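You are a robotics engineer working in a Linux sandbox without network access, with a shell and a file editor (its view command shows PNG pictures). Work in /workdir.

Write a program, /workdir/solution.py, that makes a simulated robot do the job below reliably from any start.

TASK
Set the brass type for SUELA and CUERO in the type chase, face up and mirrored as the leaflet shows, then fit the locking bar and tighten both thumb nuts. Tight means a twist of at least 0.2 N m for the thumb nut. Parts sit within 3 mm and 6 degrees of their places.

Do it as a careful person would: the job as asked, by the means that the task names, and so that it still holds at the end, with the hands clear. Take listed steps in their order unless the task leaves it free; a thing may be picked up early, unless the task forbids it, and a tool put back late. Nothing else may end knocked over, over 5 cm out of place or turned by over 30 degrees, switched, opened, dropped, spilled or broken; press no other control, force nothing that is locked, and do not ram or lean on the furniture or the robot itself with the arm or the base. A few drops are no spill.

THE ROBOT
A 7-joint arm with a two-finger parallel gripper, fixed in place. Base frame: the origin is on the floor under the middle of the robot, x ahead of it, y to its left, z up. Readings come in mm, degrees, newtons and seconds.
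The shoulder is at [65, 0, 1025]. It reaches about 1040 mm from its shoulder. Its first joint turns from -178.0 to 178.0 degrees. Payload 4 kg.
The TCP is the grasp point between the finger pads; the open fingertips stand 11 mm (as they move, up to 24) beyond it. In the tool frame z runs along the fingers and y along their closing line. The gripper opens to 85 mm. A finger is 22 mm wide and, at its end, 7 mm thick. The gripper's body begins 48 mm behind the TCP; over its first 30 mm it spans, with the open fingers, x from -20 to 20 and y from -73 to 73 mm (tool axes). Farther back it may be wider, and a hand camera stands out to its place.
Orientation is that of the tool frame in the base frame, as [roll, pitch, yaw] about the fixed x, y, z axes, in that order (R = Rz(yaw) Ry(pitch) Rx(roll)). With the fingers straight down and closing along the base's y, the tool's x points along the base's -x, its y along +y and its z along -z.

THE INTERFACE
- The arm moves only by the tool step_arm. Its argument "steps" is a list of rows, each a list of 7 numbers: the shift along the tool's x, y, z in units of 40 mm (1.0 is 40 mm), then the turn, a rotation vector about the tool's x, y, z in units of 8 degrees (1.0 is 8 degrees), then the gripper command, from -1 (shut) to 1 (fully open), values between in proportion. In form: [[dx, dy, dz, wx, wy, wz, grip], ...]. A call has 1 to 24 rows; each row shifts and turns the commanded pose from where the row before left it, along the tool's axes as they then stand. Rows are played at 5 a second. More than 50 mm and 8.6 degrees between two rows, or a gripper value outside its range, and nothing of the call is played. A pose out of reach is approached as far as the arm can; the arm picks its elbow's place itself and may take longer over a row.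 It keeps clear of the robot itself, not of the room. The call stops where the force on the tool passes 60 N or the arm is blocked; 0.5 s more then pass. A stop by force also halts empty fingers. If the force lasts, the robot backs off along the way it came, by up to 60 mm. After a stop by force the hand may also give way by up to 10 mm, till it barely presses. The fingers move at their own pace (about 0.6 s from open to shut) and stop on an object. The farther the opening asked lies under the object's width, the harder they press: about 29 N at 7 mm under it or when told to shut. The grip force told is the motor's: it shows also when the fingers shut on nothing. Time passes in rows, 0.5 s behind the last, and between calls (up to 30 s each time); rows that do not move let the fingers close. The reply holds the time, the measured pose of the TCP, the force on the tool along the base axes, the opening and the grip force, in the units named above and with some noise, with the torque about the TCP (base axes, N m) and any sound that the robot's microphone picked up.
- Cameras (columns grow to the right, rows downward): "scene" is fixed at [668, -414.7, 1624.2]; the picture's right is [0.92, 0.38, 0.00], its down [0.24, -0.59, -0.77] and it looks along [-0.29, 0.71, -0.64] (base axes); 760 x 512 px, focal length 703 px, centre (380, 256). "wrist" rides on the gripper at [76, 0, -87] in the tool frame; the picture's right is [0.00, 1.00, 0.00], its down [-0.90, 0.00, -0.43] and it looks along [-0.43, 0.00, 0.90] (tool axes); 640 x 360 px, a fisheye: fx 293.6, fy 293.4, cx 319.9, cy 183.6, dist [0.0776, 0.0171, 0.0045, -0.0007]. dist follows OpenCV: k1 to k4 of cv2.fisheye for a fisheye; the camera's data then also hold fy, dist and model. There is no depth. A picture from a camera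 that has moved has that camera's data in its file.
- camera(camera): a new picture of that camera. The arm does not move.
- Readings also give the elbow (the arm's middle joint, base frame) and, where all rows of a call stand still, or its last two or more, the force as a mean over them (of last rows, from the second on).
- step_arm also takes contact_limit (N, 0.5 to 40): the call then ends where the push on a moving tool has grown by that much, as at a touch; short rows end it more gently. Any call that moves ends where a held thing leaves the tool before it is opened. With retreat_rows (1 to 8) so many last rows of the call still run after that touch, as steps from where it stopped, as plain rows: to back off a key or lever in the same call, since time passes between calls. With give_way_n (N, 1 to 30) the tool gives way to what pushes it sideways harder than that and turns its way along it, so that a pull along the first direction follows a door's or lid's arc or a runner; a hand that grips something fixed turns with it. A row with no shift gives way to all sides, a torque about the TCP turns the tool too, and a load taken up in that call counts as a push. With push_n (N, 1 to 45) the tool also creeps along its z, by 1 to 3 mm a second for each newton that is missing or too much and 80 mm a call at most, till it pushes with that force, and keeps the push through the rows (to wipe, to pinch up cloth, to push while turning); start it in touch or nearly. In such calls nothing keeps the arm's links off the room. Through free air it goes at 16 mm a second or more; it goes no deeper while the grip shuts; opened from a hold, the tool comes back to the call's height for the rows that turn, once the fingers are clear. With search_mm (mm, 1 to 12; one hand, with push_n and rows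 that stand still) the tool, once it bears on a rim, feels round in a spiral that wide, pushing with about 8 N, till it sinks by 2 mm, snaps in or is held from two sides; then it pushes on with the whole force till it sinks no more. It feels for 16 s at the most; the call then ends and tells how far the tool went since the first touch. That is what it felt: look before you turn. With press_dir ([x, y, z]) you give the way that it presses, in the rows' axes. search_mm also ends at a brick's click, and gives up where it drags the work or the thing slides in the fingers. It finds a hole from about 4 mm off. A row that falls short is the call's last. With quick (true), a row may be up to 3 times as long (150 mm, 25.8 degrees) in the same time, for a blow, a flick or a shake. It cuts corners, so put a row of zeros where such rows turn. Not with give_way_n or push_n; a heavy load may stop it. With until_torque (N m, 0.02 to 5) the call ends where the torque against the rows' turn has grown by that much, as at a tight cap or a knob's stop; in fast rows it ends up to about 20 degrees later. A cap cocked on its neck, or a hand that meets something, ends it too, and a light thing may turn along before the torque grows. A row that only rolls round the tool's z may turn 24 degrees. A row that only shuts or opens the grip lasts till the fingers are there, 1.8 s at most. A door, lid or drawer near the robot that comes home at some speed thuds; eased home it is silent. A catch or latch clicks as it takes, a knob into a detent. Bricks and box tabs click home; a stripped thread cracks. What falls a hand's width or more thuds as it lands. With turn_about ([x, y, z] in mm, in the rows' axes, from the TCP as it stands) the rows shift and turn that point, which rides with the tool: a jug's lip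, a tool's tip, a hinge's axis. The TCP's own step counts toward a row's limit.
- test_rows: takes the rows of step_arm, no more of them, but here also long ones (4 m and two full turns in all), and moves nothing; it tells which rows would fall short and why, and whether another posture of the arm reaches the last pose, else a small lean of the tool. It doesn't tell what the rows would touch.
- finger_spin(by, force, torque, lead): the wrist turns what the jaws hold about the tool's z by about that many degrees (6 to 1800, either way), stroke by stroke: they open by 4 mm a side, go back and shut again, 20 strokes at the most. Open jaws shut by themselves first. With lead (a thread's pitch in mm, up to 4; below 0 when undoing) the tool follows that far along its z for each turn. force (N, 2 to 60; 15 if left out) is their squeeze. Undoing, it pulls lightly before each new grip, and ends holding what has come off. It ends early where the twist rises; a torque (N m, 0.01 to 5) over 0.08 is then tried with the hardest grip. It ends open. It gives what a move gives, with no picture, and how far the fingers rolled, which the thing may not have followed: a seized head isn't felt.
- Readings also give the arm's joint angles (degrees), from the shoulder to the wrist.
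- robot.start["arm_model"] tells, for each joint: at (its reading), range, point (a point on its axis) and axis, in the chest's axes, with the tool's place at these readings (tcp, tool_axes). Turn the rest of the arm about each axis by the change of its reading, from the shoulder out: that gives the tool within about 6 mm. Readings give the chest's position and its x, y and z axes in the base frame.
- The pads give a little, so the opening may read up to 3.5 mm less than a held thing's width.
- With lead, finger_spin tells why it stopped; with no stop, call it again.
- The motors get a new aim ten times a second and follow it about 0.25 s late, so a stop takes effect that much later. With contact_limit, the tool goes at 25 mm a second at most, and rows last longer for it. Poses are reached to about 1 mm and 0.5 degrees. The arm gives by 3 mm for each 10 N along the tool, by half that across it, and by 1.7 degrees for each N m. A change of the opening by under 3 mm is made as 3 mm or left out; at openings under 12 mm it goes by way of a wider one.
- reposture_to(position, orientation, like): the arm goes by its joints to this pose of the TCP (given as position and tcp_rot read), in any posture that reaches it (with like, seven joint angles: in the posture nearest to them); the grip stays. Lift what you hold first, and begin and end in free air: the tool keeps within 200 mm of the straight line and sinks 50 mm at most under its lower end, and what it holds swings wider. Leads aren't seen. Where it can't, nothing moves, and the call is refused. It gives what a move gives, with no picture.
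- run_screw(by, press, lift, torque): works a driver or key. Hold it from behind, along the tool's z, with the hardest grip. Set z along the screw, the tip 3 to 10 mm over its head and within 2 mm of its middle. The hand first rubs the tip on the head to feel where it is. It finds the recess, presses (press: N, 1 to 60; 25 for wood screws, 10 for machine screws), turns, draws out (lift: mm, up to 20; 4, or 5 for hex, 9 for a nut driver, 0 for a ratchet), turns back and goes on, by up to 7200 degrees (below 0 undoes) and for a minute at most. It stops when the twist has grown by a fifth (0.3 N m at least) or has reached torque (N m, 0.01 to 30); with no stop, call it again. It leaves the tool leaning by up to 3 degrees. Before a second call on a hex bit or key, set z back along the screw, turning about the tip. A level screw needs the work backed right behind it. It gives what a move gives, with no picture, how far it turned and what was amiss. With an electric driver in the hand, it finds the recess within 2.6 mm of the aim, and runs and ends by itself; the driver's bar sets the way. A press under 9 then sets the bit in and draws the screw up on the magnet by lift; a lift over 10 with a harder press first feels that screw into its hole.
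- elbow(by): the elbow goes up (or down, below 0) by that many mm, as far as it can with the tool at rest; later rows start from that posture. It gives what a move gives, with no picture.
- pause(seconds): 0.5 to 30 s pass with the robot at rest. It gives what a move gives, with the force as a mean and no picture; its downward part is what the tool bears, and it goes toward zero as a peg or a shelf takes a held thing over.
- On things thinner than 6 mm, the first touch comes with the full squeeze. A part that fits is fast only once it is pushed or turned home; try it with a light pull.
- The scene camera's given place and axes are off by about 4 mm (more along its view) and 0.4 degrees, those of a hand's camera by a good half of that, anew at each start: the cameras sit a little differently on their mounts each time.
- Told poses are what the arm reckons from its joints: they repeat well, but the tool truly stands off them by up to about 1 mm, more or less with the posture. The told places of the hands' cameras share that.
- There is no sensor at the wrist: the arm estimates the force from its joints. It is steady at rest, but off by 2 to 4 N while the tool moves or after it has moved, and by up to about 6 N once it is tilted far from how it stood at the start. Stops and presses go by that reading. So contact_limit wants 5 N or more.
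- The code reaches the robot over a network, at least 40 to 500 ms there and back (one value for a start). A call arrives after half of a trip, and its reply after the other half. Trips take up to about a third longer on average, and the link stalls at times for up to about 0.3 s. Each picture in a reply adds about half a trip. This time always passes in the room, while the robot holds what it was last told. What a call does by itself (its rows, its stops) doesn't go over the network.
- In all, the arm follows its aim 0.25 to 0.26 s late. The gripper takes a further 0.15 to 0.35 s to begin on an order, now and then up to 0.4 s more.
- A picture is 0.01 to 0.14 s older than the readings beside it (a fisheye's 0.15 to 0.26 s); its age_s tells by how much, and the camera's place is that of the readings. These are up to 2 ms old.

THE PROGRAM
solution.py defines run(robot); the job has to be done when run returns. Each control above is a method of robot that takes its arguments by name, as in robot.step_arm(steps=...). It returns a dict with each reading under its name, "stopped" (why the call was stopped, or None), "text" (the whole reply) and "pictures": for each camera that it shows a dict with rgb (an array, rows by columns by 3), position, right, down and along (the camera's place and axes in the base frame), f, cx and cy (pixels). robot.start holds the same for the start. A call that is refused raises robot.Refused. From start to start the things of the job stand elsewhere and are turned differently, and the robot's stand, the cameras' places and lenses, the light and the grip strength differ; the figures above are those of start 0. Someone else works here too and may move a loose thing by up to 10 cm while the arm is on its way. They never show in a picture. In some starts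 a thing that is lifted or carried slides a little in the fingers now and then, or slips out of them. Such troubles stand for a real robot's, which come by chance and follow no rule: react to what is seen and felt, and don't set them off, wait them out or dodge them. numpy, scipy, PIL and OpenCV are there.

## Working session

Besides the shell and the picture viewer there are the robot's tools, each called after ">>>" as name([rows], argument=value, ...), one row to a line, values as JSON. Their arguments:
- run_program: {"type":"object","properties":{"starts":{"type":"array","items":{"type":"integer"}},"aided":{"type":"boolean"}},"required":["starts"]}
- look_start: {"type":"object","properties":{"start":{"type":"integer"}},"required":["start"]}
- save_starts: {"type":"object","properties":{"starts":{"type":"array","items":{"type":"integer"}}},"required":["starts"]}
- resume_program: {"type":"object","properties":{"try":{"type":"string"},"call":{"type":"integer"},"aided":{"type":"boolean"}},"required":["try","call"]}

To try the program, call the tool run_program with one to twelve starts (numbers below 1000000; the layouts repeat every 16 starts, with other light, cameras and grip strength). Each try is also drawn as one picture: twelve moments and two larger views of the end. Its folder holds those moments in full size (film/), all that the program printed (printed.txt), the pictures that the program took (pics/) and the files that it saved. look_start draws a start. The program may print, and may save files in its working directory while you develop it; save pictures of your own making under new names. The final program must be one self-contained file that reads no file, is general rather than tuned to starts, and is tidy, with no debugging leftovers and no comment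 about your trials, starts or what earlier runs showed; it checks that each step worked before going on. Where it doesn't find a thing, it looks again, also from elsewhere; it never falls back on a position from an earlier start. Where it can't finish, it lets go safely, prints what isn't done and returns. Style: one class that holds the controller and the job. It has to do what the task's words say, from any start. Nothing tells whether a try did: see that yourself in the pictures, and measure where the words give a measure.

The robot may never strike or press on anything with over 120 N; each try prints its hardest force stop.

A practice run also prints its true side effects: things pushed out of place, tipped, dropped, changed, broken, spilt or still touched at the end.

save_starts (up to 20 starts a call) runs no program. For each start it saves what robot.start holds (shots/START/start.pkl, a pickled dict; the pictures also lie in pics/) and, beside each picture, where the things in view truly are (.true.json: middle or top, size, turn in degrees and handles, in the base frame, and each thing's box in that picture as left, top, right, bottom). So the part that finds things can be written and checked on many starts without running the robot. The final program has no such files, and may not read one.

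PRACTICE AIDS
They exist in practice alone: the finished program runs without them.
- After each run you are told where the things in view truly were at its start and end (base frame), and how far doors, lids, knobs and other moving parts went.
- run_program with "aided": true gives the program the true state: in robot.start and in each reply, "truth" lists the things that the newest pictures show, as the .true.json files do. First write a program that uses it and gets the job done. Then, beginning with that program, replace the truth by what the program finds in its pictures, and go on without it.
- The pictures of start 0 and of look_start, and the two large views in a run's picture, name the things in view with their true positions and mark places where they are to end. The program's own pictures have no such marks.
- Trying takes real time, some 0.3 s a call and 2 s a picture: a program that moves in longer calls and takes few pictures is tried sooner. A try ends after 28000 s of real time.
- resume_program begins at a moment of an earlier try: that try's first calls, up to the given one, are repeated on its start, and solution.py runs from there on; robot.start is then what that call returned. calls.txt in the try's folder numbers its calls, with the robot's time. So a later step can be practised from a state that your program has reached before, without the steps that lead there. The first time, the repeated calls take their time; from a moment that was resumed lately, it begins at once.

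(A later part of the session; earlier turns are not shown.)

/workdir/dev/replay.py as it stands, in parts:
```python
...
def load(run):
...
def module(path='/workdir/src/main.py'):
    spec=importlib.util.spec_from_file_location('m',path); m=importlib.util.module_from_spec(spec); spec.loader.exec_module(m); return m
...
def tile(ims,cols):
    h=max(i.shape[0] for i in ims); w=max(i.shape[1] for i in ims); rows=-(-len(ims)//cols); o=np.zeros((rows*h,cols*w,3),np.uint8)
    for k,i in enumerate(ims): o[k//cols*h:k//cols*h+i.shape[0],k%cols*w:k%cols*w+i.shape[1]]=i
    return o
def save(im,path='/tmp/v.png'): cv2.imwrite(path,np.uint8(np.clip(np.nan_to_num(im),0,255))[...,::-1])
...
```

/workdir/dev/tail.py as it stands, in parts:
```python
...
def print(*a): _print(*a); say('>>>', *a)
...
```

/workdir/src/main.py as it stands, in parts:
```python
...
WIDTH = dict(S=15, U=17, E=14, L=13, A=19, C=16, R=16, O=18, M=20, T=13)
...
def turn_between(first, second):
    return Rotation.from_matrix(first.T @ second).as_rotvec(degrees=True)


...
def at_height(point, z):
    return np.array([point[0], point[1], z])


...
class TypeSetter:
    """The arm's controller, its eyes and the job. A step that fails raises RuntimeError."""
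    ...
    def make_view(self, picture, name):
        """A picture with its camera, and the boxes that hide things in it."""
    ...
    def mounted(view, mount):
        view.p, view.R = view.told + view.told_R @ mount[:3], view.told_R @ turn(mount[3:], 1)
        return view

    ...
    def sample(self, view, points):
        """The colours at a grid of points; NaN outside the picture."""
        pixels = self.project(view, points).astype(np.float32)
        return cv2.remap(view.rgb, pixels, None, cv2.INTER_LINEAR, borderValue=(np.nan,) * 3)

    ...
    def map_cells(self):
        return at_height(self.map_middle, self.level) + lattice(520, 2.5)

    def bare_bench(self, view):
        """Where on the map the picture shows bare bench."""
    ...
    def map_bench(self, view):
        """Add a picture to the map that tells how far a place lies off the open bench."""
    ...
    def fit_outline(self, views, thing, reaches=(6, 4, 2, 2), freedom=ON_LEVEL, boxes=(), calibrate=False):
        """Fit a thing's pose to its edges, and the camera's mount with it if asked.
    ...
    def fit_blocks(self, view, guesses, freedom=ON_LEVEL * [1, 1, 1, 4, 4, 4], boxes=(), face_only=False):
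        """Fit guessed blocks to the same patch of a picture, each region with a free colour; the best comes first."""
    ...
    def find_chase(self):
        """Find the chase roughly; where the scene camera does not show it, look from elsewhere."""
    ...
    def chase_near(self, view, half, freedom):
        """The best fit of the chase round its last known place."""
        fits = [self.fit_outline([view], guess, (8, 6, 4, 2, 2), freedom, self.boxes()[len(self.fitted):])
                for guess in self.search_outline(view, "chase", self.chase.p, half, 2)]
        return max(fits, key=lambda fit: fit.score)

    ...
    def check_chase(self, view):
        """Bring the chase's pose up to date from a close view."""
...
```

View /workdir/runs/030_start99/film.png

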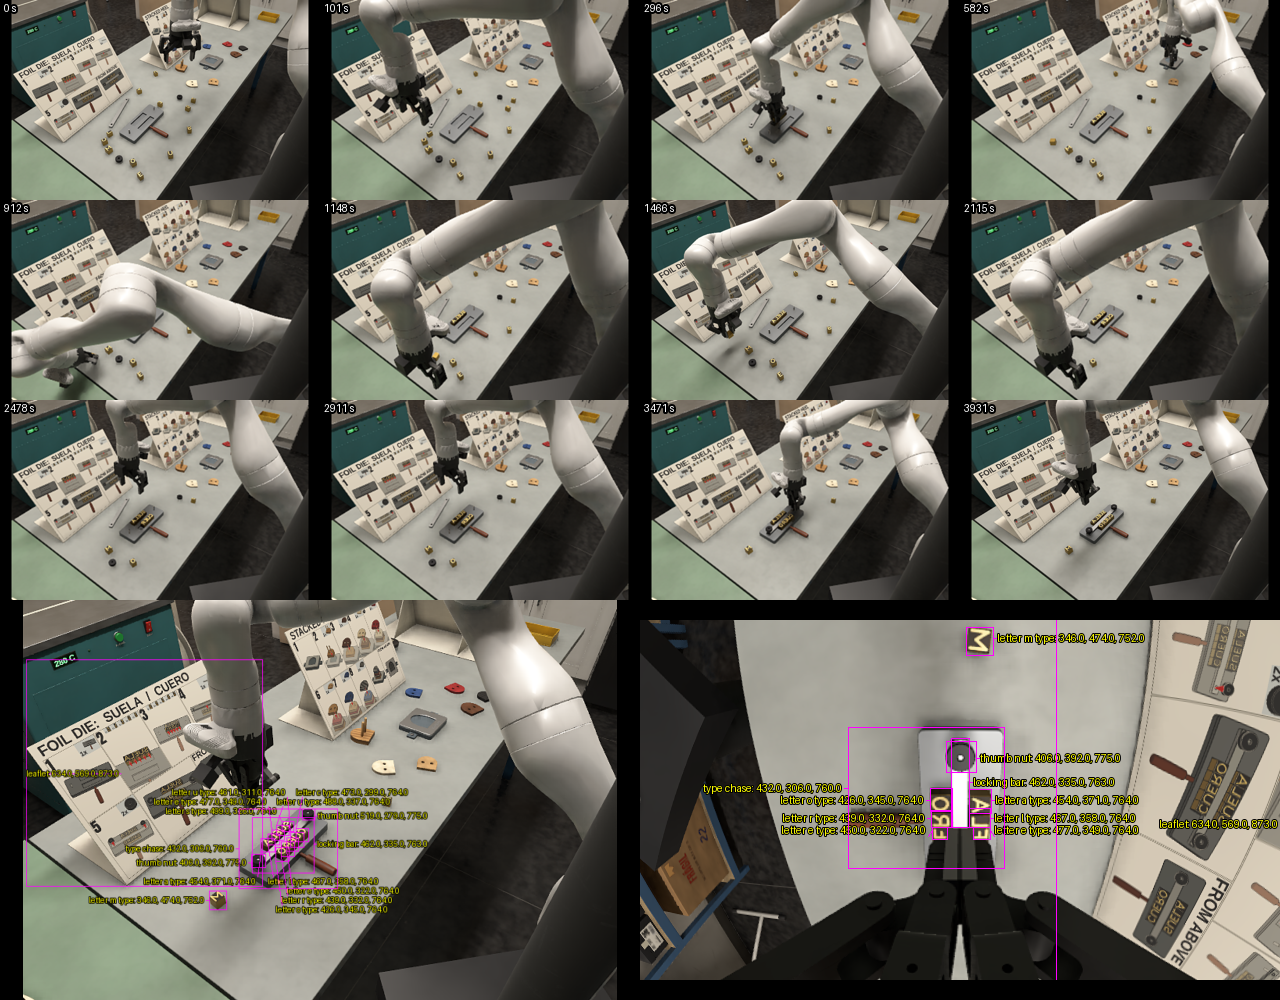

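```bash
cd /workdir && ls runs/030_start99 runs/030_start99/film && ls runs/030_start99/pics | wc -l && cat runs/030_start99/printed.txt && head -20 runs/030_start99/calls.txt && cat dev/tail.py
```

```text
runs/030_start99:
calls.txt
film
film.png
pics
printed.txt
solution.py

runs/030_start99/film:
00_0s.png
01_101s.png
02_296s.png
03_582s.png
04_912s.png
05_1148s.png
06_1466s.png
07_2115s.png
08_2478s.png
09_2911s.png
10_3471s.png
11_3931s.png
652
Trouble: the fingers missed A
Trouble: C slipped out of the fingers
Trouble: there is no room to put L down
While freeing the hand: there is no room to put L down
While freeing the hand: there is no room to put L down
While freeing the hand: there is no room to put L down
Trouble: C slipped out of the fingers
Trouble: R is not seated
Trouble: the fingers missed C
Trouble: the fingers missed C
Trouble: the fingers missed C
Trouble: the fingers missed C
The job is done.
1 3.0 s step_arm
2 6.5 s reposture_to
3 8.3 s step_arm
4 9.8 s pause
5 10.1 s camera
6 12.9 s step_arm
7 14.4 s pause
8 14.7 s camera
9 16.2 s step_arm
10 17.5 s pause
11 18.0 s camera
12 19.3 s step_arm
13 24.1 s reposture_to
14 25.4 s step_arm
15 26.8 s pause
16 27.2 s camera
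17 28.4 s step_arm
18 34.1 s reposture_to
19 35.1 s step_arm
20 36.6 s pause


# ---- development only
import pickle as _pk, time as _time
np.set_printoptions(suppress=True, precision=2, linewidth=220)
_log = open('log.txt', 'w')
import builtins as _b
_print = _b.print
def say(*a): _print(*a, file=_log, flush=True)
class _Rec:
    def __init__(s, robot):
        s._r = robot; s.start = robot.start; s.Refused = robot.Refused; s.f = open('calls.pkl', 'wb'); s.n = 0; s.truth = robot.start.get('truth'); s.keep('start', {}, robot.start)
    def keep(s, name, kw, rep):
        r = dict(rep)
        if r.get('pictures'): r['pictures'] = {k: {**v, 'rgb': cv2.imencode('.png', v['rgb'])[1]} for k, v in r['pictures'].items()}
        _pk.dump((name, kw, r), s.f); s.f.flush()
        if r.get('truth'): s.truth = r['truth']
    def __getattr__(s, name):
        def call(**kw):
            rep = getattr(s._r, name)(**kw); s.n += 1; s.keep(name, kw, rep)
            if (rep.get('stopped') and 'as much as was asked' not in rep['stopped'] and 'torque grew' not in rep['stopped']) or 'out of reach' in rep['text'] or name == 'finger_spin' or 'search_mm' in kw or 'sound' in rep['text'] or 'heard' in rep['text']:
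                say(f'   !{s.n} {name}', rep.get('position'), rep.get('opening'), ' | '.join(l for l in rep['text'].split('chest axes')[-1].split('\n')[1:] if l)[:260])
            return rep
        return call
def _kind(t): n = t['name']; return n[7].upper() if 'letter' in n else 'bar' if 'bar' in n else 'nut' if 'nut' in n else None
def _fmt(T, x):
    if isinstance(x, Record) and hasattr(x, 'kind') and hasattr(x, 'R'):
        o = f"{x.kind}{x.p} y{bearing(x.R[:, 0]):.1f}" + (f" s{x.score:.2f}" if hasattr(x, 'score') else '')
        tt = [t for t in getattr(T.robot, 'truth', None) or [] if _kind(t) == x.kind]
        if tt:
            t = min(tt, key=lambda t: np.linalg.norm(x.p - t['centre'])); o += f" (err {np.round(x.p - t['centre'], 1)} {wrap(bearing(x.R[:, 0]) - t.get('yaw', 0)):.0f})"
        return o
    if isinstance(x, Record): return ''
    if isinstance(x, (tuple, list)): return ' '.join(_fmt(T, y) for y in x)
    if isinstance(x, (float, np.floating)): return f'{x:.2f}'
    return str(x)
def _trace(name, after):
    if not hasattr(TypeSetter, name): return
    f = getattr(TypeSetter, name)
    def g(T, *a, **k):
        r = f(T, *a, **k); say(f"{getattr(T.robot, 'n', 0)} t{T.reply['t']:.0f} {name}", after(T, a, r)); return r
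    g.__name__ = name; setattr(TypeSetter, name, g)
_trace('calibrate', lambda T, a, r: f"{_fmt(T, T.chase)} level {T.level:.1f} mount {T.mount}")
_trace('survey', lambda T, a, r: ' '.join(f'{t.kind}{t.clearness:.2f}' for t in T.loose) + f" missing {list(T.missing().elements())}")
_trace('suspects', lambda T, a, r: _fmt(T, r))
_trace('examine', lambda T, a, r: _fmt(T, r) + (f" stands {r.stands} z {r.R[:, 2]}" if r else ''))
_trace('recognise', lambda T, a, r: _fmt(T, r))
_trace("take", lambda T, a, r: f"held {T.held.p} final {T.held.final} lean {T.R[:, 2]} open {T.reply['opening']} F {T.reply['finger_force']} J {np.round(T.reply['joint angles'])}")
_trace('park', lambda T, a, r: _fmt(T, r) + f" z {r.R[:, 2]} lean {T.R[:, 2]} J {np.round(T.reply['joint angles'])}")
_trace('check_chase', lambda T, a, r: f"{r} {_fmt(T, T.chase)}")
def _inhand(T):
    tt = [t for t in T.robot.truth or [] if T.held and _kind(t) == T.held.kind]
    if not tt: return ''
    t = min(tt, key=lambda t: np.linalg.norm(T.p - t['centre'])); return f" TRUE slide {np.round((t['centre'] - T.p) @ T.R - T.held.p, 1)} tilt {t.get('tilt')}"
_trace('hover', lambda T, a, r: _inhand(T))
_trace('lower', lambda T, a, r: f"{_fmt(T, a)} -> {r} at {(T.p + T.R @ T.held.p - T.chase.p) @ T.chase.R} held {T.held.p} under {T.underside():.1f} F {T.reply['force']}")
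def _nut(T):
    tt = [t for t in T.robot.truth or [] if _kind(t) == 'nut']
    if not tt: return ''
    t = min(tt, key=lambda t: np.linalg.norm(T.p - t['centre'])); return f"nut {t['centre']} {t['yaw']}"
_trace('stroke', lambda T, a, r: f"{a[2]} {r[0]} {r[1]:.0f} {_nut(T)} F {T.reply['force']} J {np.round(T.reply['joint angles'])}")
_trace('press_on', lambda T, a, r: _fmt(T, r))
_fb = TypeSetter.fit_blocks
def _fit_blocks(T, *a, **k): T._last = _fb(T, *a, **k); return T._last
TypeSetter.fit_blocks = _fit_blocks
_trace('seated', lambda T, a, r: f"{a[1].kind} {r} packed {a[1].packed:.1f} " + ' '.join(f"{(f.p - T.chase.p) @ T.chase.R} yaw {turn_between(T.chase.R, f.R)[2]:.1f} s{f.score:.2f}" for f in T._last))
_trace('review_rows', lambda T, a, r: r)
_trace('set_letter', lambda T, a, r: f"===== {T.fitted[-1].kind} {T.fitted[-1].p}")
def print(*a): _print(*a); say('>>>', *a)
def run(robot):
    TypeSetter(_Rec(robot)).work()
```

```bash
cd /workdir && ls runs/030_start99/pics | head -8; cat runs/030_start99/pics/$(ls runs/030_start99/pics | grep json | sed -n 5p); ls runs/030_start99/pics | grep scene | grep png; grep -n camera runs/030_start99/calls.txt | wc -l; cat dev/state.py; cat dev/lg.sh
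```

```text
000_scene.json
000_scene.png
000_wrist.json
000_wrist.png
006_wrist.json
006_wrist.png
010_wrist.json
010_wrist.png
{"position": [376.4, 394.9, 920.5], "right": [0.7057, 0.7085, 0.0003], "down": [0.6394, -0.637, 0.4305], "along": [0.3053, -0.3036, -0.9026], "f": 293.6, "cx": 319.9, "cy": 183.6, "fy": 293.4, "dist": [0.0776, 0.0171, 0.0045, -0.0007], "model": "fisheye", "age_s": 0.226}000_scene.png
1446_scene.png
410_scene.png
442_scene.png
471_scene.png
473_scene.png
475_scene.png
477_scene.png
647_scene.png
714_scene.png
746_scene.png
831_scene.png
324
import sys; sys.path.insert(0,'/workdir/dev')
from replay import *
import os
def calibrated(T):
    while True:
        try: T.find_chase(); T.calibrate(); return
        except RuntimeError: T.free_hand()
def state(run, m, upto=None):
    """A controller calibrated as in that run, with the first survey's map; calls with lazily decoded pictures."""
    calls=light(run)
    class Lazy(dict):
        def __getitem__(s,k):
            v=dict.__getitem__(s,k); return cv2.imdecode(v,1) if k=='rgb' else v
    for n,k,r in calls:
        if r.get('pictures'): r['pictures']={c:Lazy(v) for c,v in r['pictures'].items()}
    cache=f'/tmp/st_{run}.pkl'
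    if not os.path.exists(cache):
        m0=module(sorted(glob.glob(f'/workdir/runs/{run}*'))[0]+'/solution.py'); T=m0.TypeSetter(Fake(calls)); calibrated(T); i=T.robot.i
        idx=[j for j in range(i+1,len(calls)) if calls[j][0]=='camera'][:4]
        for j in idx: T.map_bench(view_at(T,calls,j))
        pickle.dump({k:getattr(T,k,150) for k in 'mount level chase white bench off_bench map_middle back depth'.split()},open(cache,'wb'))
    T=m.TypeSetter(Fake(calls)); T.__dict__.update(pickle.load(open(cache,'rb'))); return T,calls
def cams(calls,a,b): return [j for j in range(a,min(b+1,len(calls))) if calls[j][0]=='camera']
def kind(t): n=t['name']; return n[7].upper() if 'letter' in n else 'bar' if 'locking bar' in n else 'nut' if 'thumb nut' in n else None
def crop(T,v,p,half=32,zoom=3):
    c=T.project(v,np.array(p,float)); M=np.array([[zoom,0,zoom*(half-c[0])],[0,zoom,zoom*(half-c[1])]],float)
    return np.uint8(np.clip(cv2.warpAffine(v.rgb,M,(2*half*zoom,)*2,flags=cv2.INTER_CUBIC),0,255)).copy()
#!/bin/sh
grep -v -E "hover|check_chase|lower|set_letter|seated . True|recognise|take held.*final True|review_rows True" /workdir/runs/$1/log.txt | cut -c1-${2:-250}
```

```bash
cd /workdir && cat dev/replay.py; sed -n 400,520p runs/030_start99/calls.txt | tr '\n' ';' ; python3 - <<'E'
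import cv2,numpy as np
d='runs/030_start99/pics/'
ims=[cv2.imread(d+f'{n}_scene.png') for n in (410,442,471,477)]
for im,n in zip(ims,(410,442,471,477)): cv2.putText(im,str(n),(5,20),0,.7,(0,255,255),2)
cv2.imwrite('/tmp/v.png',np.vstack([np.hstack(ims[:2]),np.hstack(ims[2:])]))
E
```

```text
import pickle, cv2, numpy as np, importlib.util, sys, glob
np.set_printoptions(suppress=True, precision=2, linewidth=220)
def load(run):
    run=sorted(glob.glob(f'/workdir/runs/{run}*'))[0] if not run.startswith('/') else run
    out=[]
    with open(run+'/calls.pkl','rb') as f:
        while True:
            try: n,k,r=pickle.load(f)
            except EOFError: break
            if r.get('pictures'): r['pictures']={c:{**v,'rgb':cv2.imdecode(v['rgb'],1)} for c,v in r['pictures'].items()}
            out.append((n,k,r))
    return out
def module(path='/workdir/src/main.py'):
    spec=importlib.util.spec_from_file_location('m',path); m=importlib.util.module_from_spec(spec); spec.loader.exec_module(m); return m
class Stop(BaseException): pass
class Fake:
    class Refused(Exception): pass
    def __init__(s,calls,until=10**9): s.calls=calls; s.start=calls[0][2]; s.i=0; s.until=until
    n=property(lambda s:s.i)
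    truth=property(lambda s:next((c[2]['truth'] for c in s.calls[s.i::-1] if c[2].get('truth')),None))
    def __getattr__(s,name):
        def call(**kw):
            if s.i>=s.until or s.i+1>=len(s.calls): raise Stop()
            n,k,r=s.calls[s.i+1]
            if n!=name:
                if name=='reposture_to': raise s.Refused('replayed refusal')
                raise Stop(f'diverged at {s.i+1}: {n} vs {name}')
            s.i+=1
            return r
        return call
def replay(run,until,path=None):
    import os
    d=sorted(glob.glob(f'/workdir/runs/{run}*'))[0]; calls=load(d); m=module(path or d+'/solution.py')
    T=m.TypeSetter(Fake(calls,until))
    try: T.work()
    except Stop as e: print('stop',T.robot.i,e)
    return m,T,calls
def view_at(T,calls,i):
    r=calls[i][2]; h=T.held; T.held=None; T.read(next(c[2] for c in calls[i::-1] if 'position' in c[2]),True); T.held=h; c=list(r['pictures'])[0]; return T.make_view(r['pictures'][c],c)
def tile(ims,cols):
    h=max(i.shape[0] for i in ims); w=max(i.shape[1] for i in ims); rows=-(-len(ims)//cols); o=np.zeros((rows*h,cols*w,3),np.uint8)
    for k,i in enumerate(ims): o[k//cols*h:k//cols*h+i.shape[0],k%cols*w:k%cols*w+i.shape[1]]=i
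    return o
def save(im,path='/tmp/v.png'): cv2.imwrite(path,np.uint8(np.clip(np.nan_to_num(im),0,255))[...,::-1])
def light(run):
    out=[]
    with open(sorted(glob.glob(f'/workdir/runs/{run}*'))[0]+'/calls.pkl','rb') as f:
        while True:
            try: out.append(pickle.load(f))
            except EOFError: return out
def pic(calls,i):
    v=list(calls[i][2]['pictures'].values())[0]['rgb']; return v if v.ndim==3 else cv2.imdecode(v,1)
def show(calls,a,b):
    for i in range(a,b):
        n,k,r=calls[i]; print(i,r.get('t'),n,{a:(b if a!='steps' else len(b)) for a,b in k.items() if a not in('position','orientation','like')},r.get('position'),r.get('tcp_rot'),'F',r.get('force'),'M',r.get('wrist_torque'),r.get('opening'),r.get('finger_force'),(r.get('stopped') or '')[:70])
400 877.0 s step_arm;401 878.9 s step_arm;402 880.3 s step_arm;403 881.7 s pause;404 882.1 s camera;405 884.2 s step_arm;406 885.6 s pause;407 886.0 s camera;408 887.2 s step_arm;409 896.9 s reposture_to;410 898.0 s step_arm;411 899.4 s pause;412 899.7 s camera;413 901.7 s step_arm;414 903.1 s pause;415 903.6 s camera;416 908.0 s step_arm;417 909.5 s step_arm;418 912.3 s step_arm;419 913.8 s step_arm;420 915.2 s step_arm;421 916.8 s step_arm;422 918.2 s pause;423 918.6 s camera;424 920.5 s pause;425 920.9 s camera;426 922.7 s pause;427 923.1 s camera;428 924.9 s pause;429 925.4 s camera;430 928.8 s step_arm;431 930.9 s reposture_to;432 932.0 s step_arm;433 933.5 s pause;434 933.9 s camera;435 937.4 s step_arm;436 938.8 s step_arm;437 941.3 s reposture_to;438 944.4 s step_arm;439 945.8 s pause;440 946.2 s camera;441 954.9 s step_arm;442 956.4 s pause;443 956.7 s camera;444 963.0 s step_arm;445 964.4 s pause;446 964.7 s camera;447 971.6 s step_arm;448 973.0 s pause;449 973.5 s camera;450 979.8 s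 step_arm;451 982.2 s step_arm;452 983.5 s pause;453 983.9 s camera;454 986.4 s step_arm;455 987.8 s pause;456 988.2 s camera;457 989.4 s step_arm;458 999.5 s reposture_to;459 1000.6 s step_arm;460 1002.0 s pause;461 1002.4 s camera;462 1004.8 s step_arm;463 1006.3 s pause;464 1006.7 s camera;465 1008.2 s step_arm;466 1010.0 s step_arm;467 1011.5 s pause;468 1011.9 s camera;469 1014.4 s step_arm;470 1015.7 s pause;471 1016.1 s camera;472 1017.4 s step_arm;473 1026.2 s reposture_to;474 1027.2 s step_arm;475 1028.6 s pause;476 1029.0 s camera;477 1031.5 s step_arm;478 1032.9 s pause;479 1033.3 s camera;480 1040.9 s step_arm;481 1046.4 s step_arm;482 1047.7 s pause;483 1048.1 s camera;484 1049.6 s step_arm;485 1051.0 s pause;486 1051.4 s camera;487 1053.0 s step_arm;488 1062.2 s reposture_to;489 1063.7 s step_arm;490 1065.2 s pause;491 1065.6 s camera;492 1067.0 s step_arm;493 1068.4 s pause;494 1068.8 s camera;495 1072.0 s step_arm;496 1073.3 s step_arm;497 1074.7 s pause;498 1075.1 s camera;499 1076.7 s step_arm;500 1078.1 s pause;501 1078.5 s camera;502 1079.9 s step_arm;503 1089.8 s reposture_to;504 1091.1 s step_arm;505 1092.6 s pause;506 1093.1 s camera;507 1094.6 s step_arm;508 1096.0 s pause;509 1096.3 s camera;510 1099.8 s step_arm;511 1102.4 s step_arm;512 1103.8 s pause;513 1104.1 s camera;514 1106.6 s step_arm;515 1108.0 s pause;516 1108.4 s camera;517 1110.8 s step_arm;518 1121.4 s reposture_to;519 1123.1 s step_arm;520 1124.4 s pause;
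```

View /tmp/v.png

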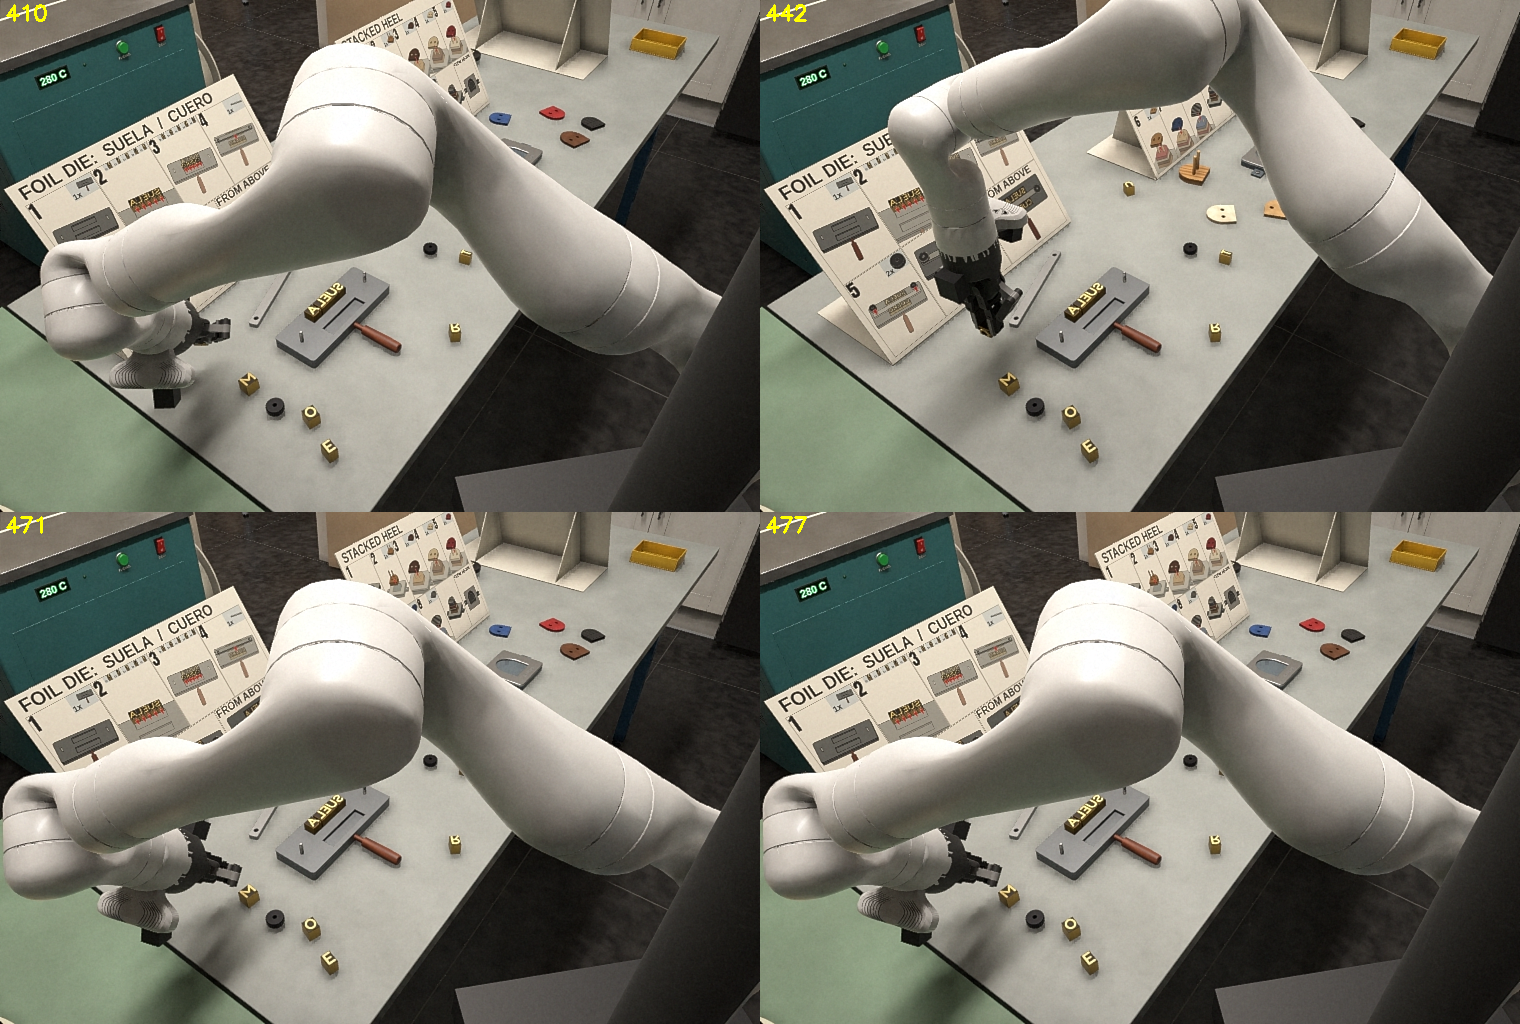

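```bash
cd /workdir && cat > /tmp/p.py <<'E'
import sys,json; sys.path.insert(0,'/workdir/dev')
from replay import *
m=module(); Record=m.Record
d='runs/030_start99/pics/'
def picture(n,c):
    j=json.load(open(d+f'{n:03d}_{c}.json')); j['rgb']=cv2.imread(d+f'{n:03d}_{c}.png')[...,::-1]; return j
start=dict(position=[73,477,1023],tcp_rot=[180,0,180],opening=85,pictures=dict(scene=picture(0,'scene'),wrist=picture(0,'wrist')))
class R: pass
R.start=start
T=m.TypeSetter(R); T.find_chase(); print(T.chase.p)
ims=[]
for n in (0,410,442,471):
    v=T.make_view(picture(n,'scene'),'scene'); b=T.bare_bench(v)
    im=np.nan_to_num(T.sample(v,T.map_cells())); im[b,1]=255; ims.append(cv2.resize(im[::-1],None,fx=1.5,fy=1.5))
save(tile(ims,2))
E
python3 /tmp/p.py
```

```text
[466.8  331.85 749.5 ]
```

View /tmp/v.png

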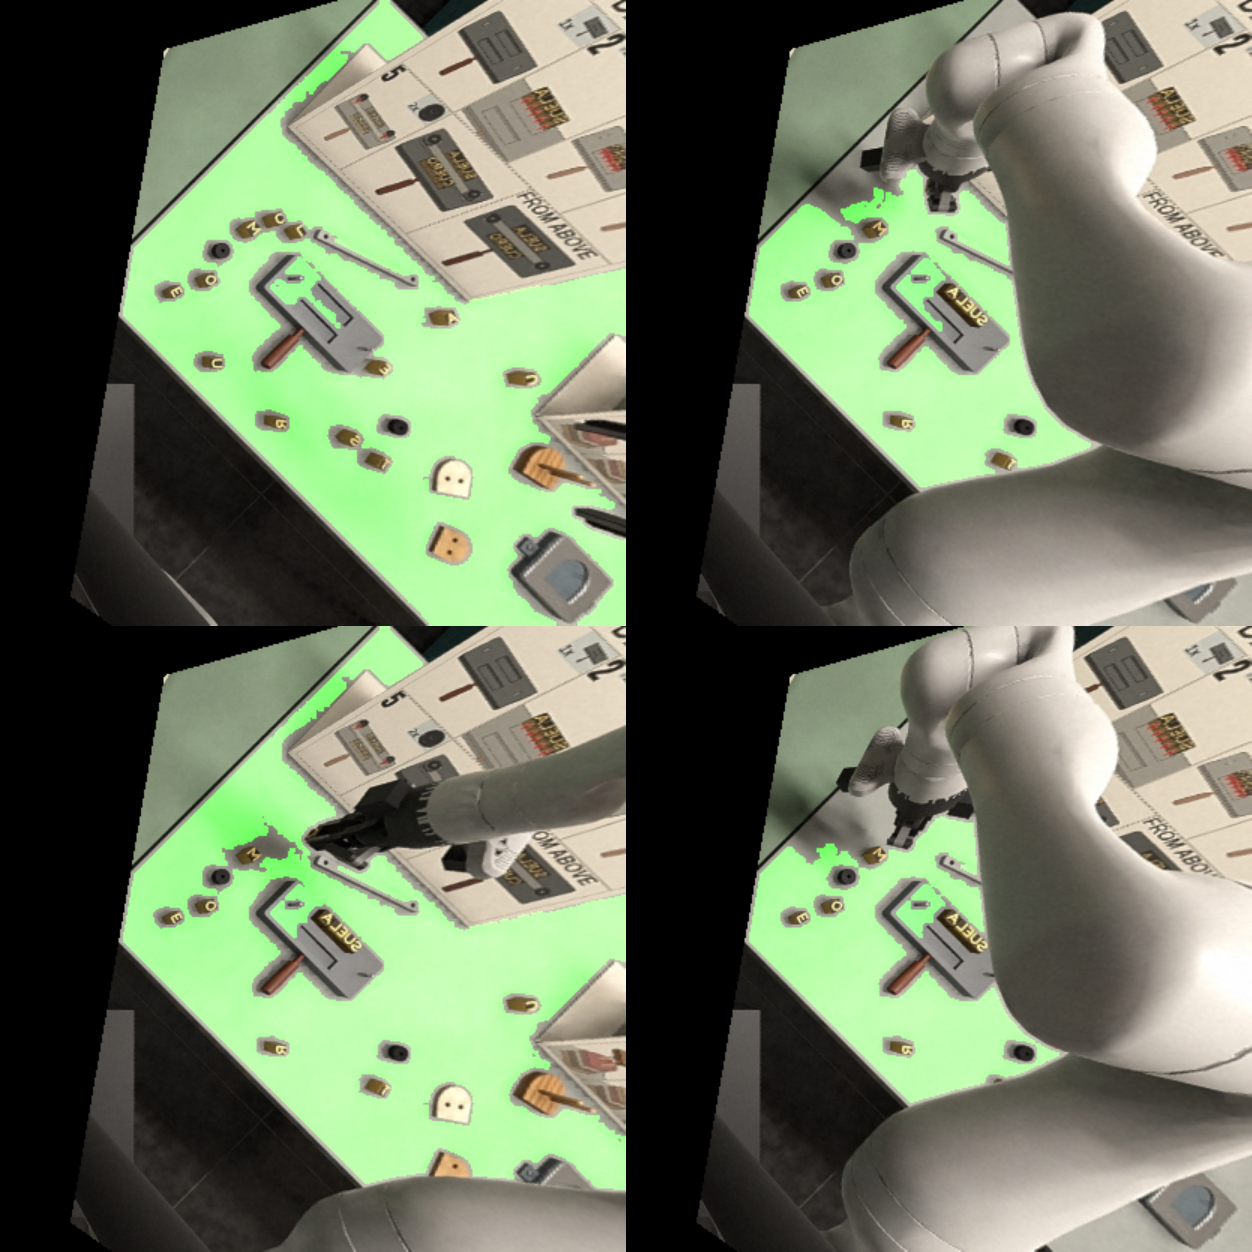

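```bash
cd /workdir && cat > /tmp/q.py <<'E'
import sys,json,glob,os; sys.path.insert(0,'/workdir/dev')
from replay import *
d=sys.argv[1]; a,b=int(sys.argv[2]),int(sys.argv[3]); sc=float(sys.argv[4]) if len(sys.argv)>4 else .5
step=int(sys.argv[5]) if len(sys.argv)>5 else 1
ns=sorted(int(os.path.basename(f).split('_')[0]) for f in glob.glob(f'/workdir/runs/{d}/pics/*_wrist.png'))
ims=[]
for n in [n for n in ns if a<=n<=b][::step]:
    j=json.load(open(f'/workdir/runs/{d}/pics/{n:03d}_wrist.json')); im=cv2.resize(cv2.imread(f'/workdir/runs/{d}/pics/{n:03d}_wrist.png')[...,::-1],None,fx=sc,fy=sc,interpolation=cv2.INTER_AREA)
    cv2.putText(im,str(n),(3,14),0,.5,(255,255,0),1); ims.append(im); print(n,j['position'],j['along'])
save(tile(ims,int(1600/(640*sc))))
E
python3 /tmp/q.py 030_start99 445 540 .5
```

```text
451 [433.5, 575.4, 918.2] [-0.3857, 0.1886, -0.9031]
454 [357.0, 423.3, 918.7] [-0.3849, 0.1884, -0.9036]
459 [222.1, 489.3, 918.7] [0.3871, -0.1886, -0.9026]
462 [298.0, 642.3, 918.6] [0.3837, -0.1883, -0.9041]
482 [410.8, 390.0, 1015.2] [0.3005, -0.3022, -0.9046]
488 [601.5, 199.3, 1056.7] [0.3008, -0.3055, -0.9034]
491 [488.2, 310.8, 1057.0] [0.3039, -0.2982, -0.9048]
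494 [375.1, 425.1, 1056.0] [0.3034, -0.305, -0.9027]
497 [261.3, 538.3, 1055.7] [0.3033, -0.3054, -0.9027]
502 [185.2, 418.8, 918.0] [0.3876, -0.1885, -0.9023]
505 [259.9, 571.6, 918.5] [0.3873, -0.1883, -0.9025]
510 [395.9, 505.2, 918.9] [-0.388, 0.184, -0.9031]
513 [321.4, 351.8, 918.6] [-0.3865, 0.1891, -0.9027]
517 [383.3, 427.5, 918.0] [-0.378, 0.2102, -0.9017]
520 [303.0, 278.6, 918.2] [-0.3786, 0.2038, -0.9029]
525 [169.6, 350.4, 918.9] [0.3746, -0.2025, -0.9048]
529 [251.1, 499.7, 919.0] [0.3744, -0.2025, -0.9049]
533 [724.1, 146.3, 919.9] [0.0457, -0.4265, -0.9033]
536 [748.0, 148.9, 919.7] [0.0459, -0.4264, -0.9033]
```

View /tmp/v.png

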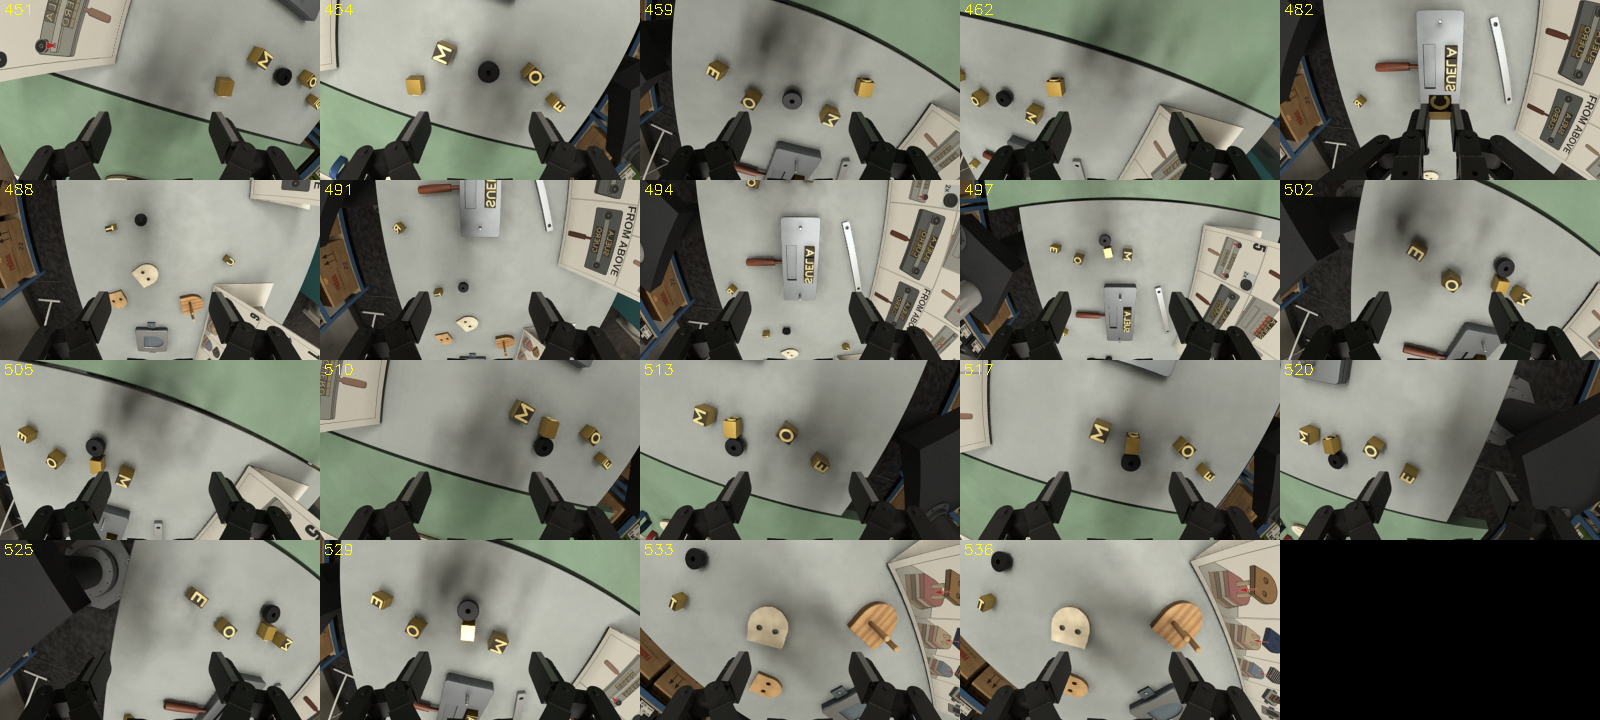

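```bash
cd /workdir && python3 /tmp/q.py 030_start99 880 1470 .4 3 | tr '\n' ';' | cut -c1-100
```

```text
889 [502.9, 271.5, 917.7] [-0.3056, 0.3057, -0.9018];916 [383.5, 390.5, 918.4] [0.3022, -0.3022, -0.
```

View /tmp/v.png

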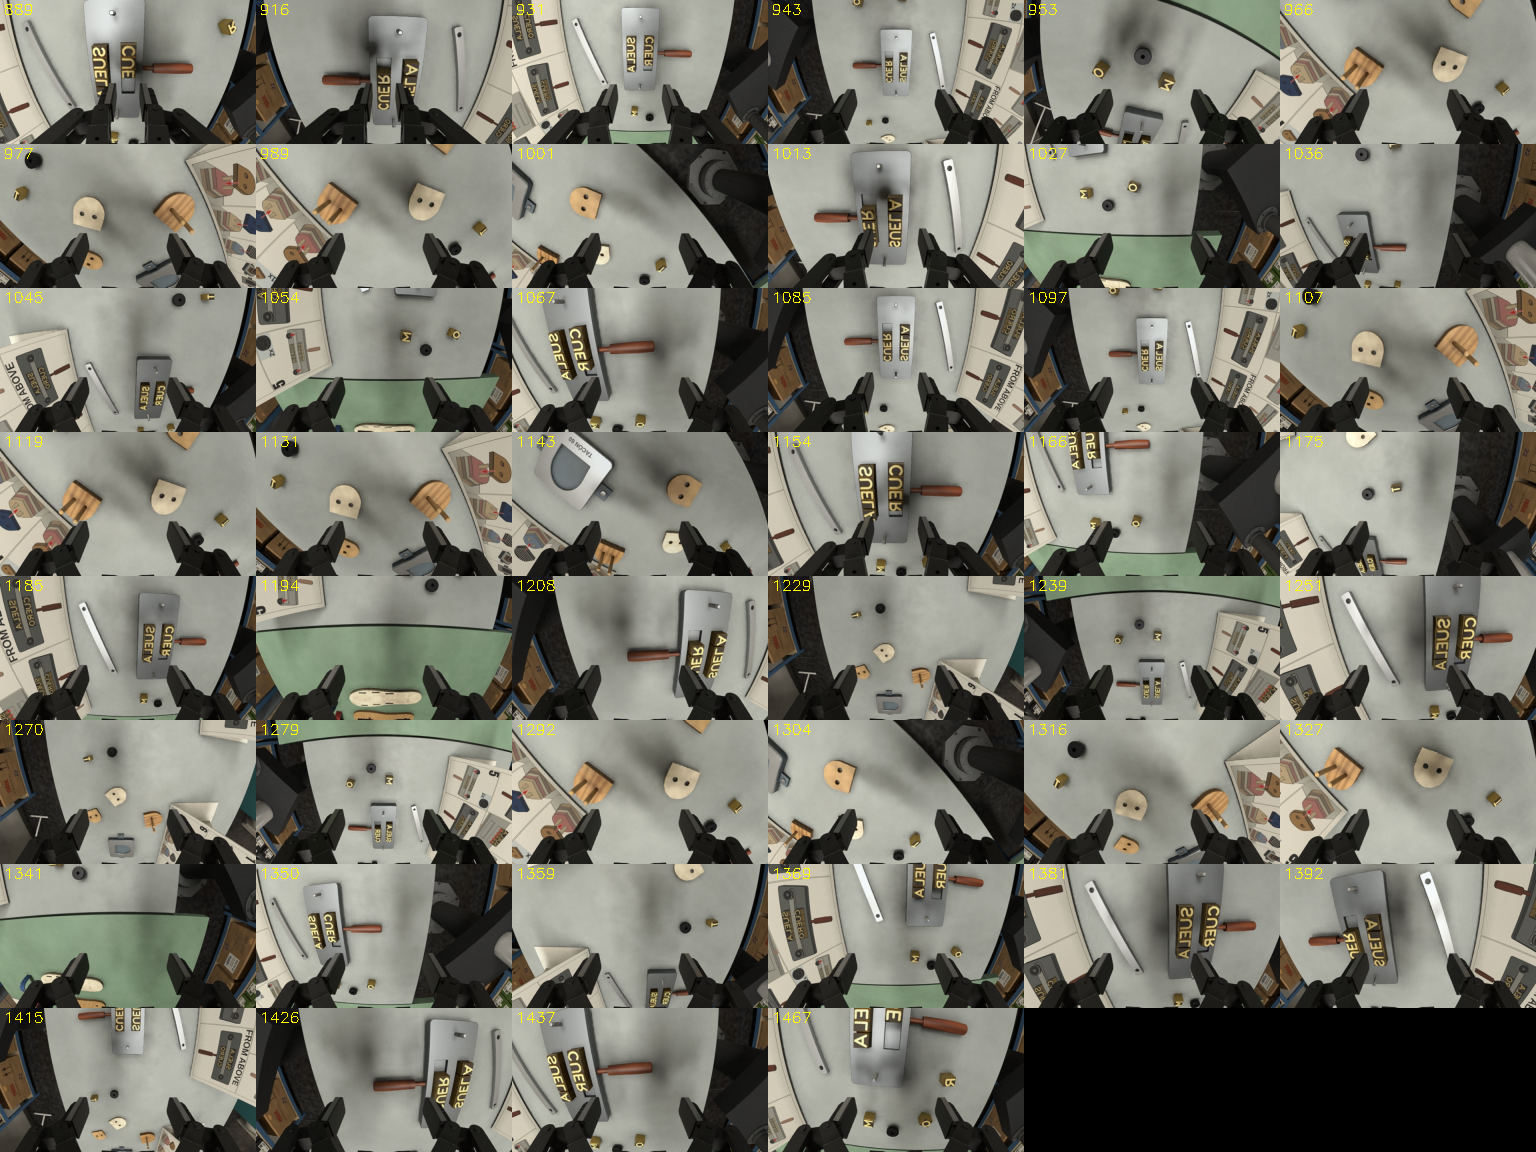

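```bash
cd /workdir && python3 /tmp/q.py 030_start99 895 928 1 
```

```text
906 [377.1, 395.4, 917.0] [0.3025, -0.3019, -0.9041]
916 [383.5, 390.5, 918.4] [0.3022, -0.3022, -0.9041]
920 [401.1, 371.2, 918.1] [0.3104, -0.3034, -0.9009]
927 [480.7, 292.4, 918.1] [-0.3035, 0.3107, -0.9007]
```

View /tmp/v.png

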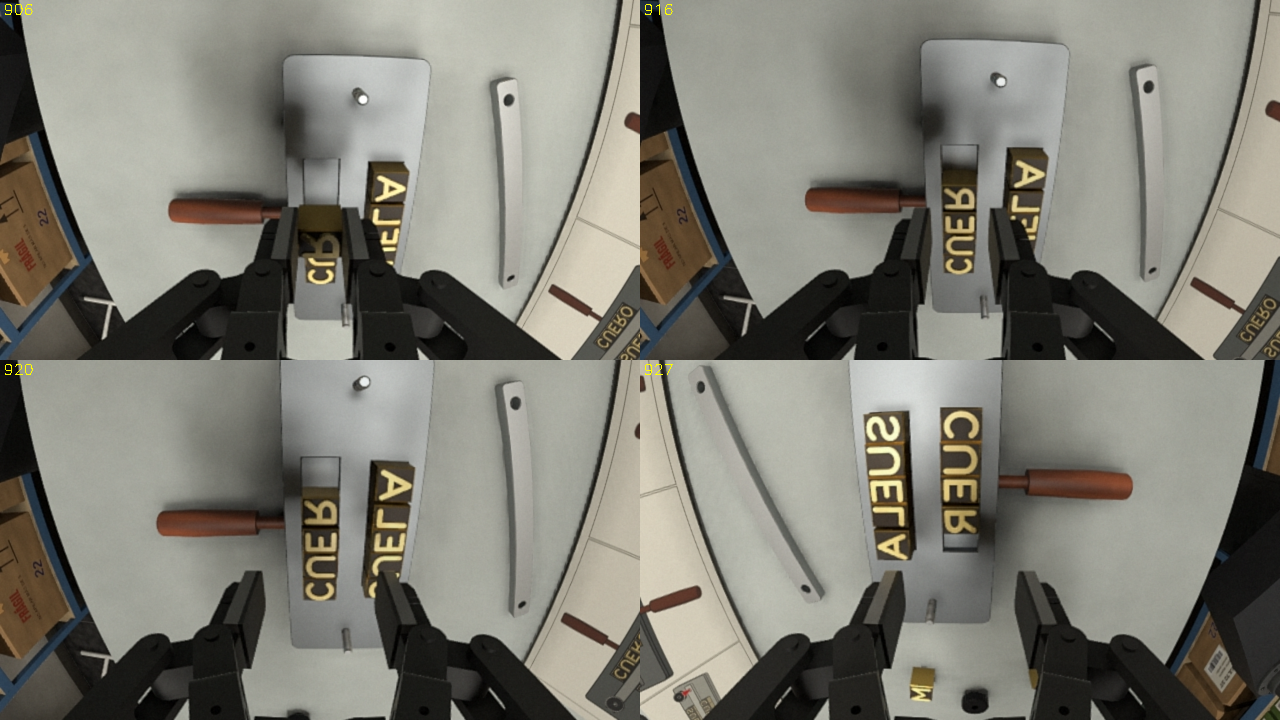

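```bash
cd /workdir && cat > dev/pics.py <<'E'
"""A controller rebuilt from the pictures of a try alone."""
import sys,json,glob,os; sys.path.insert(0,'/workdir/dev')
from replay import *
from scipy.spatial.transform import Rotation
class Pics:
    def __init__(s,run,m):
        s.d=sorted(glob.glob(f'/workdir/runs/{run}*'))[0]+'/pics/'; s.m=m
        s.ns=sorted(int(os.path.basename(f).split('_')[0]) for f in glob.glob(s.d+'*_wrist.png'))
        w=s.picture(0,'wrist'); s.M=np.column_stack([[0,1,0],[-.9026,0,-.4305],[-.4305,0,.9026]]); p,R=s.pose(w)
        class Rb: start=dict(position=p,tcp_rot=Rotation.from_matrix(R).as_euler('xyz',degrees=True),opening=85,pictures=dict(scene=s.picture(0,'scene'),wrist=w))
        T=s.T=m.TypeSetter(Rb); T.find_chase()
        T.chase=T.chase_near(s.view(s.ns[1]),250,m.AT_ANY_LEVEL); views=[s.view(n) for n in s.ns[2:7]]
        one,other=(T.chase_near(v,150,m.AT_ANY_LEVEL).p for v in (views[1],views[3]))
        T.chase.p=m.at_height((one+other)/2,T.level+9.5); T.mount[:3]=(T.chase.p-one)@views[1].told_R
        fit=T.fit_outline([T.mounted(v,T.mount) for v in views],T.chase,(8,6,4,2,2),calibrate=True); T.chase,T.mount=fit,fit.mount
        for n in s.ns[7:11]: T.map_bench(s.view(n))
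    def picture(s,n,c):
        j=json.load(open(s.d+f'{n:03d}_{c}.json')); j['rgb']=cv2.imread(s.d+f'{n:03d}_{c}.png')[...,::-1]; return j
    def pose(s,j):
        R=Rotation.from_matrix(np.column_stack([j['right'],j['down'],j['along']])@s.M.T).as_matrix(); return np.array(j['position'])-R@[76,0,-87],R
    def view(s,n,opening=85):
        j=s.picture(n,'wrist'); T=s.T; T.p,T.R=s.pose(j); T.aim,T.aim_R=T.p,T.R; T.reply=dict(T.reply,opening=opening); return T.make_view(j,'wrist')
E
cat > /tmp/p.py <<'E'
import sys; sys.path.insert(0,'/workdir/dev')
from pics import *
m=module(); P=Pics('030_start99',m); T=P.T; print(T.chase.p,T.chase.score,T.mount)
for n,o in ((916,26),(920,50),(927,50)):
    v=P.view(n,o); print(n,T.check_chase(v),T.chase.p)
    x=41.9
    for ch in 'CUER':
        c=x-m.WIDTH[ch]/2; x-=m.WIDTH[ch]
        b=m.Record(kind=ch,p=T.chase.p+T.chase.R@[c,-19,21-7],R=T.chase.R)
        for f in T.fit_blocks(v,[b],face_only=True): print('  ',ch,(f.p-T.chase.p)@T.chase.R-[c,0,0],round(f.score,2),m.turn_between(b.R,f.R))
E
python3 /tmp/p.py; python3 /tmp/q.py 030_start99 1056 1085 .5
```

```text
[463.84 336.55 749.5 ] 0.9364599092284418 [-0.13  1.65 -0.77 -0.34  0.13 -0.39]
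916 True [464.17 336.48 749.5 ]
   C [  0.73 -19.23  14.  ] 0.95 [ 0.    0.   -1.12]
   U [  0.1  -18.72  14.  ] 0.91 [ 0.    0.   -0.21]
   E [  0.03 -18.75  14.  ] 0.95 [0.   0.   0.24]
   R [ -2.37 -19.11  14.  ] 0.86 [ 0.    0.   -0.27]
920 True [464.01 336.63 749.5 ]
   C [  0.71 -19.16  14.  ] 0.96 [0.   0.   0.38]
   U [  0.07 -18.71  14.  ] 0.93 [0.   0.   0.33]
   E [ -0.06 -18.72  14.  ] 0.95 [0.   0.   0.77]
   R [ -2.32 -19.03  14.  ] 0.85 [ 0.    0.   -0.01]
927 True [464.26 336.5  749.5 ]
   C [ -0.07 -19.23  14.  ] 0.95 [ 0.    0.   -0.01]
   U [ -0.72 -18.73  14.  ] 0.95 [ 0.    0.   -0.18]
   E [ -0.82 -18.74  14.  ] 0.95 [0.   0.   0.21]
   R [ -0.26 -18.54  14.  ] 0.49 [0.  0.  0.4]
1057 [340.7, 544.1, 986.6] [-0.3088, 0.3092, -0.8995]
1063 [555.8, 331.7, 918.0] [-0.2862, 0.3238, -0.9018]
1067 [428.0, 219.2, 917.8] [-0.2768, 0.3239, -0.9047]
1072 [328.6, 333.3, 917.9] [0.2834, -0.3236, -0.9028]
1075 [455.5, 445.5, 918.4] [0.2834, -0.3231, -0.9029]
1085 [411.7, 391.2, 1015.1] [0.2988, -0.307, -0.9036]
```

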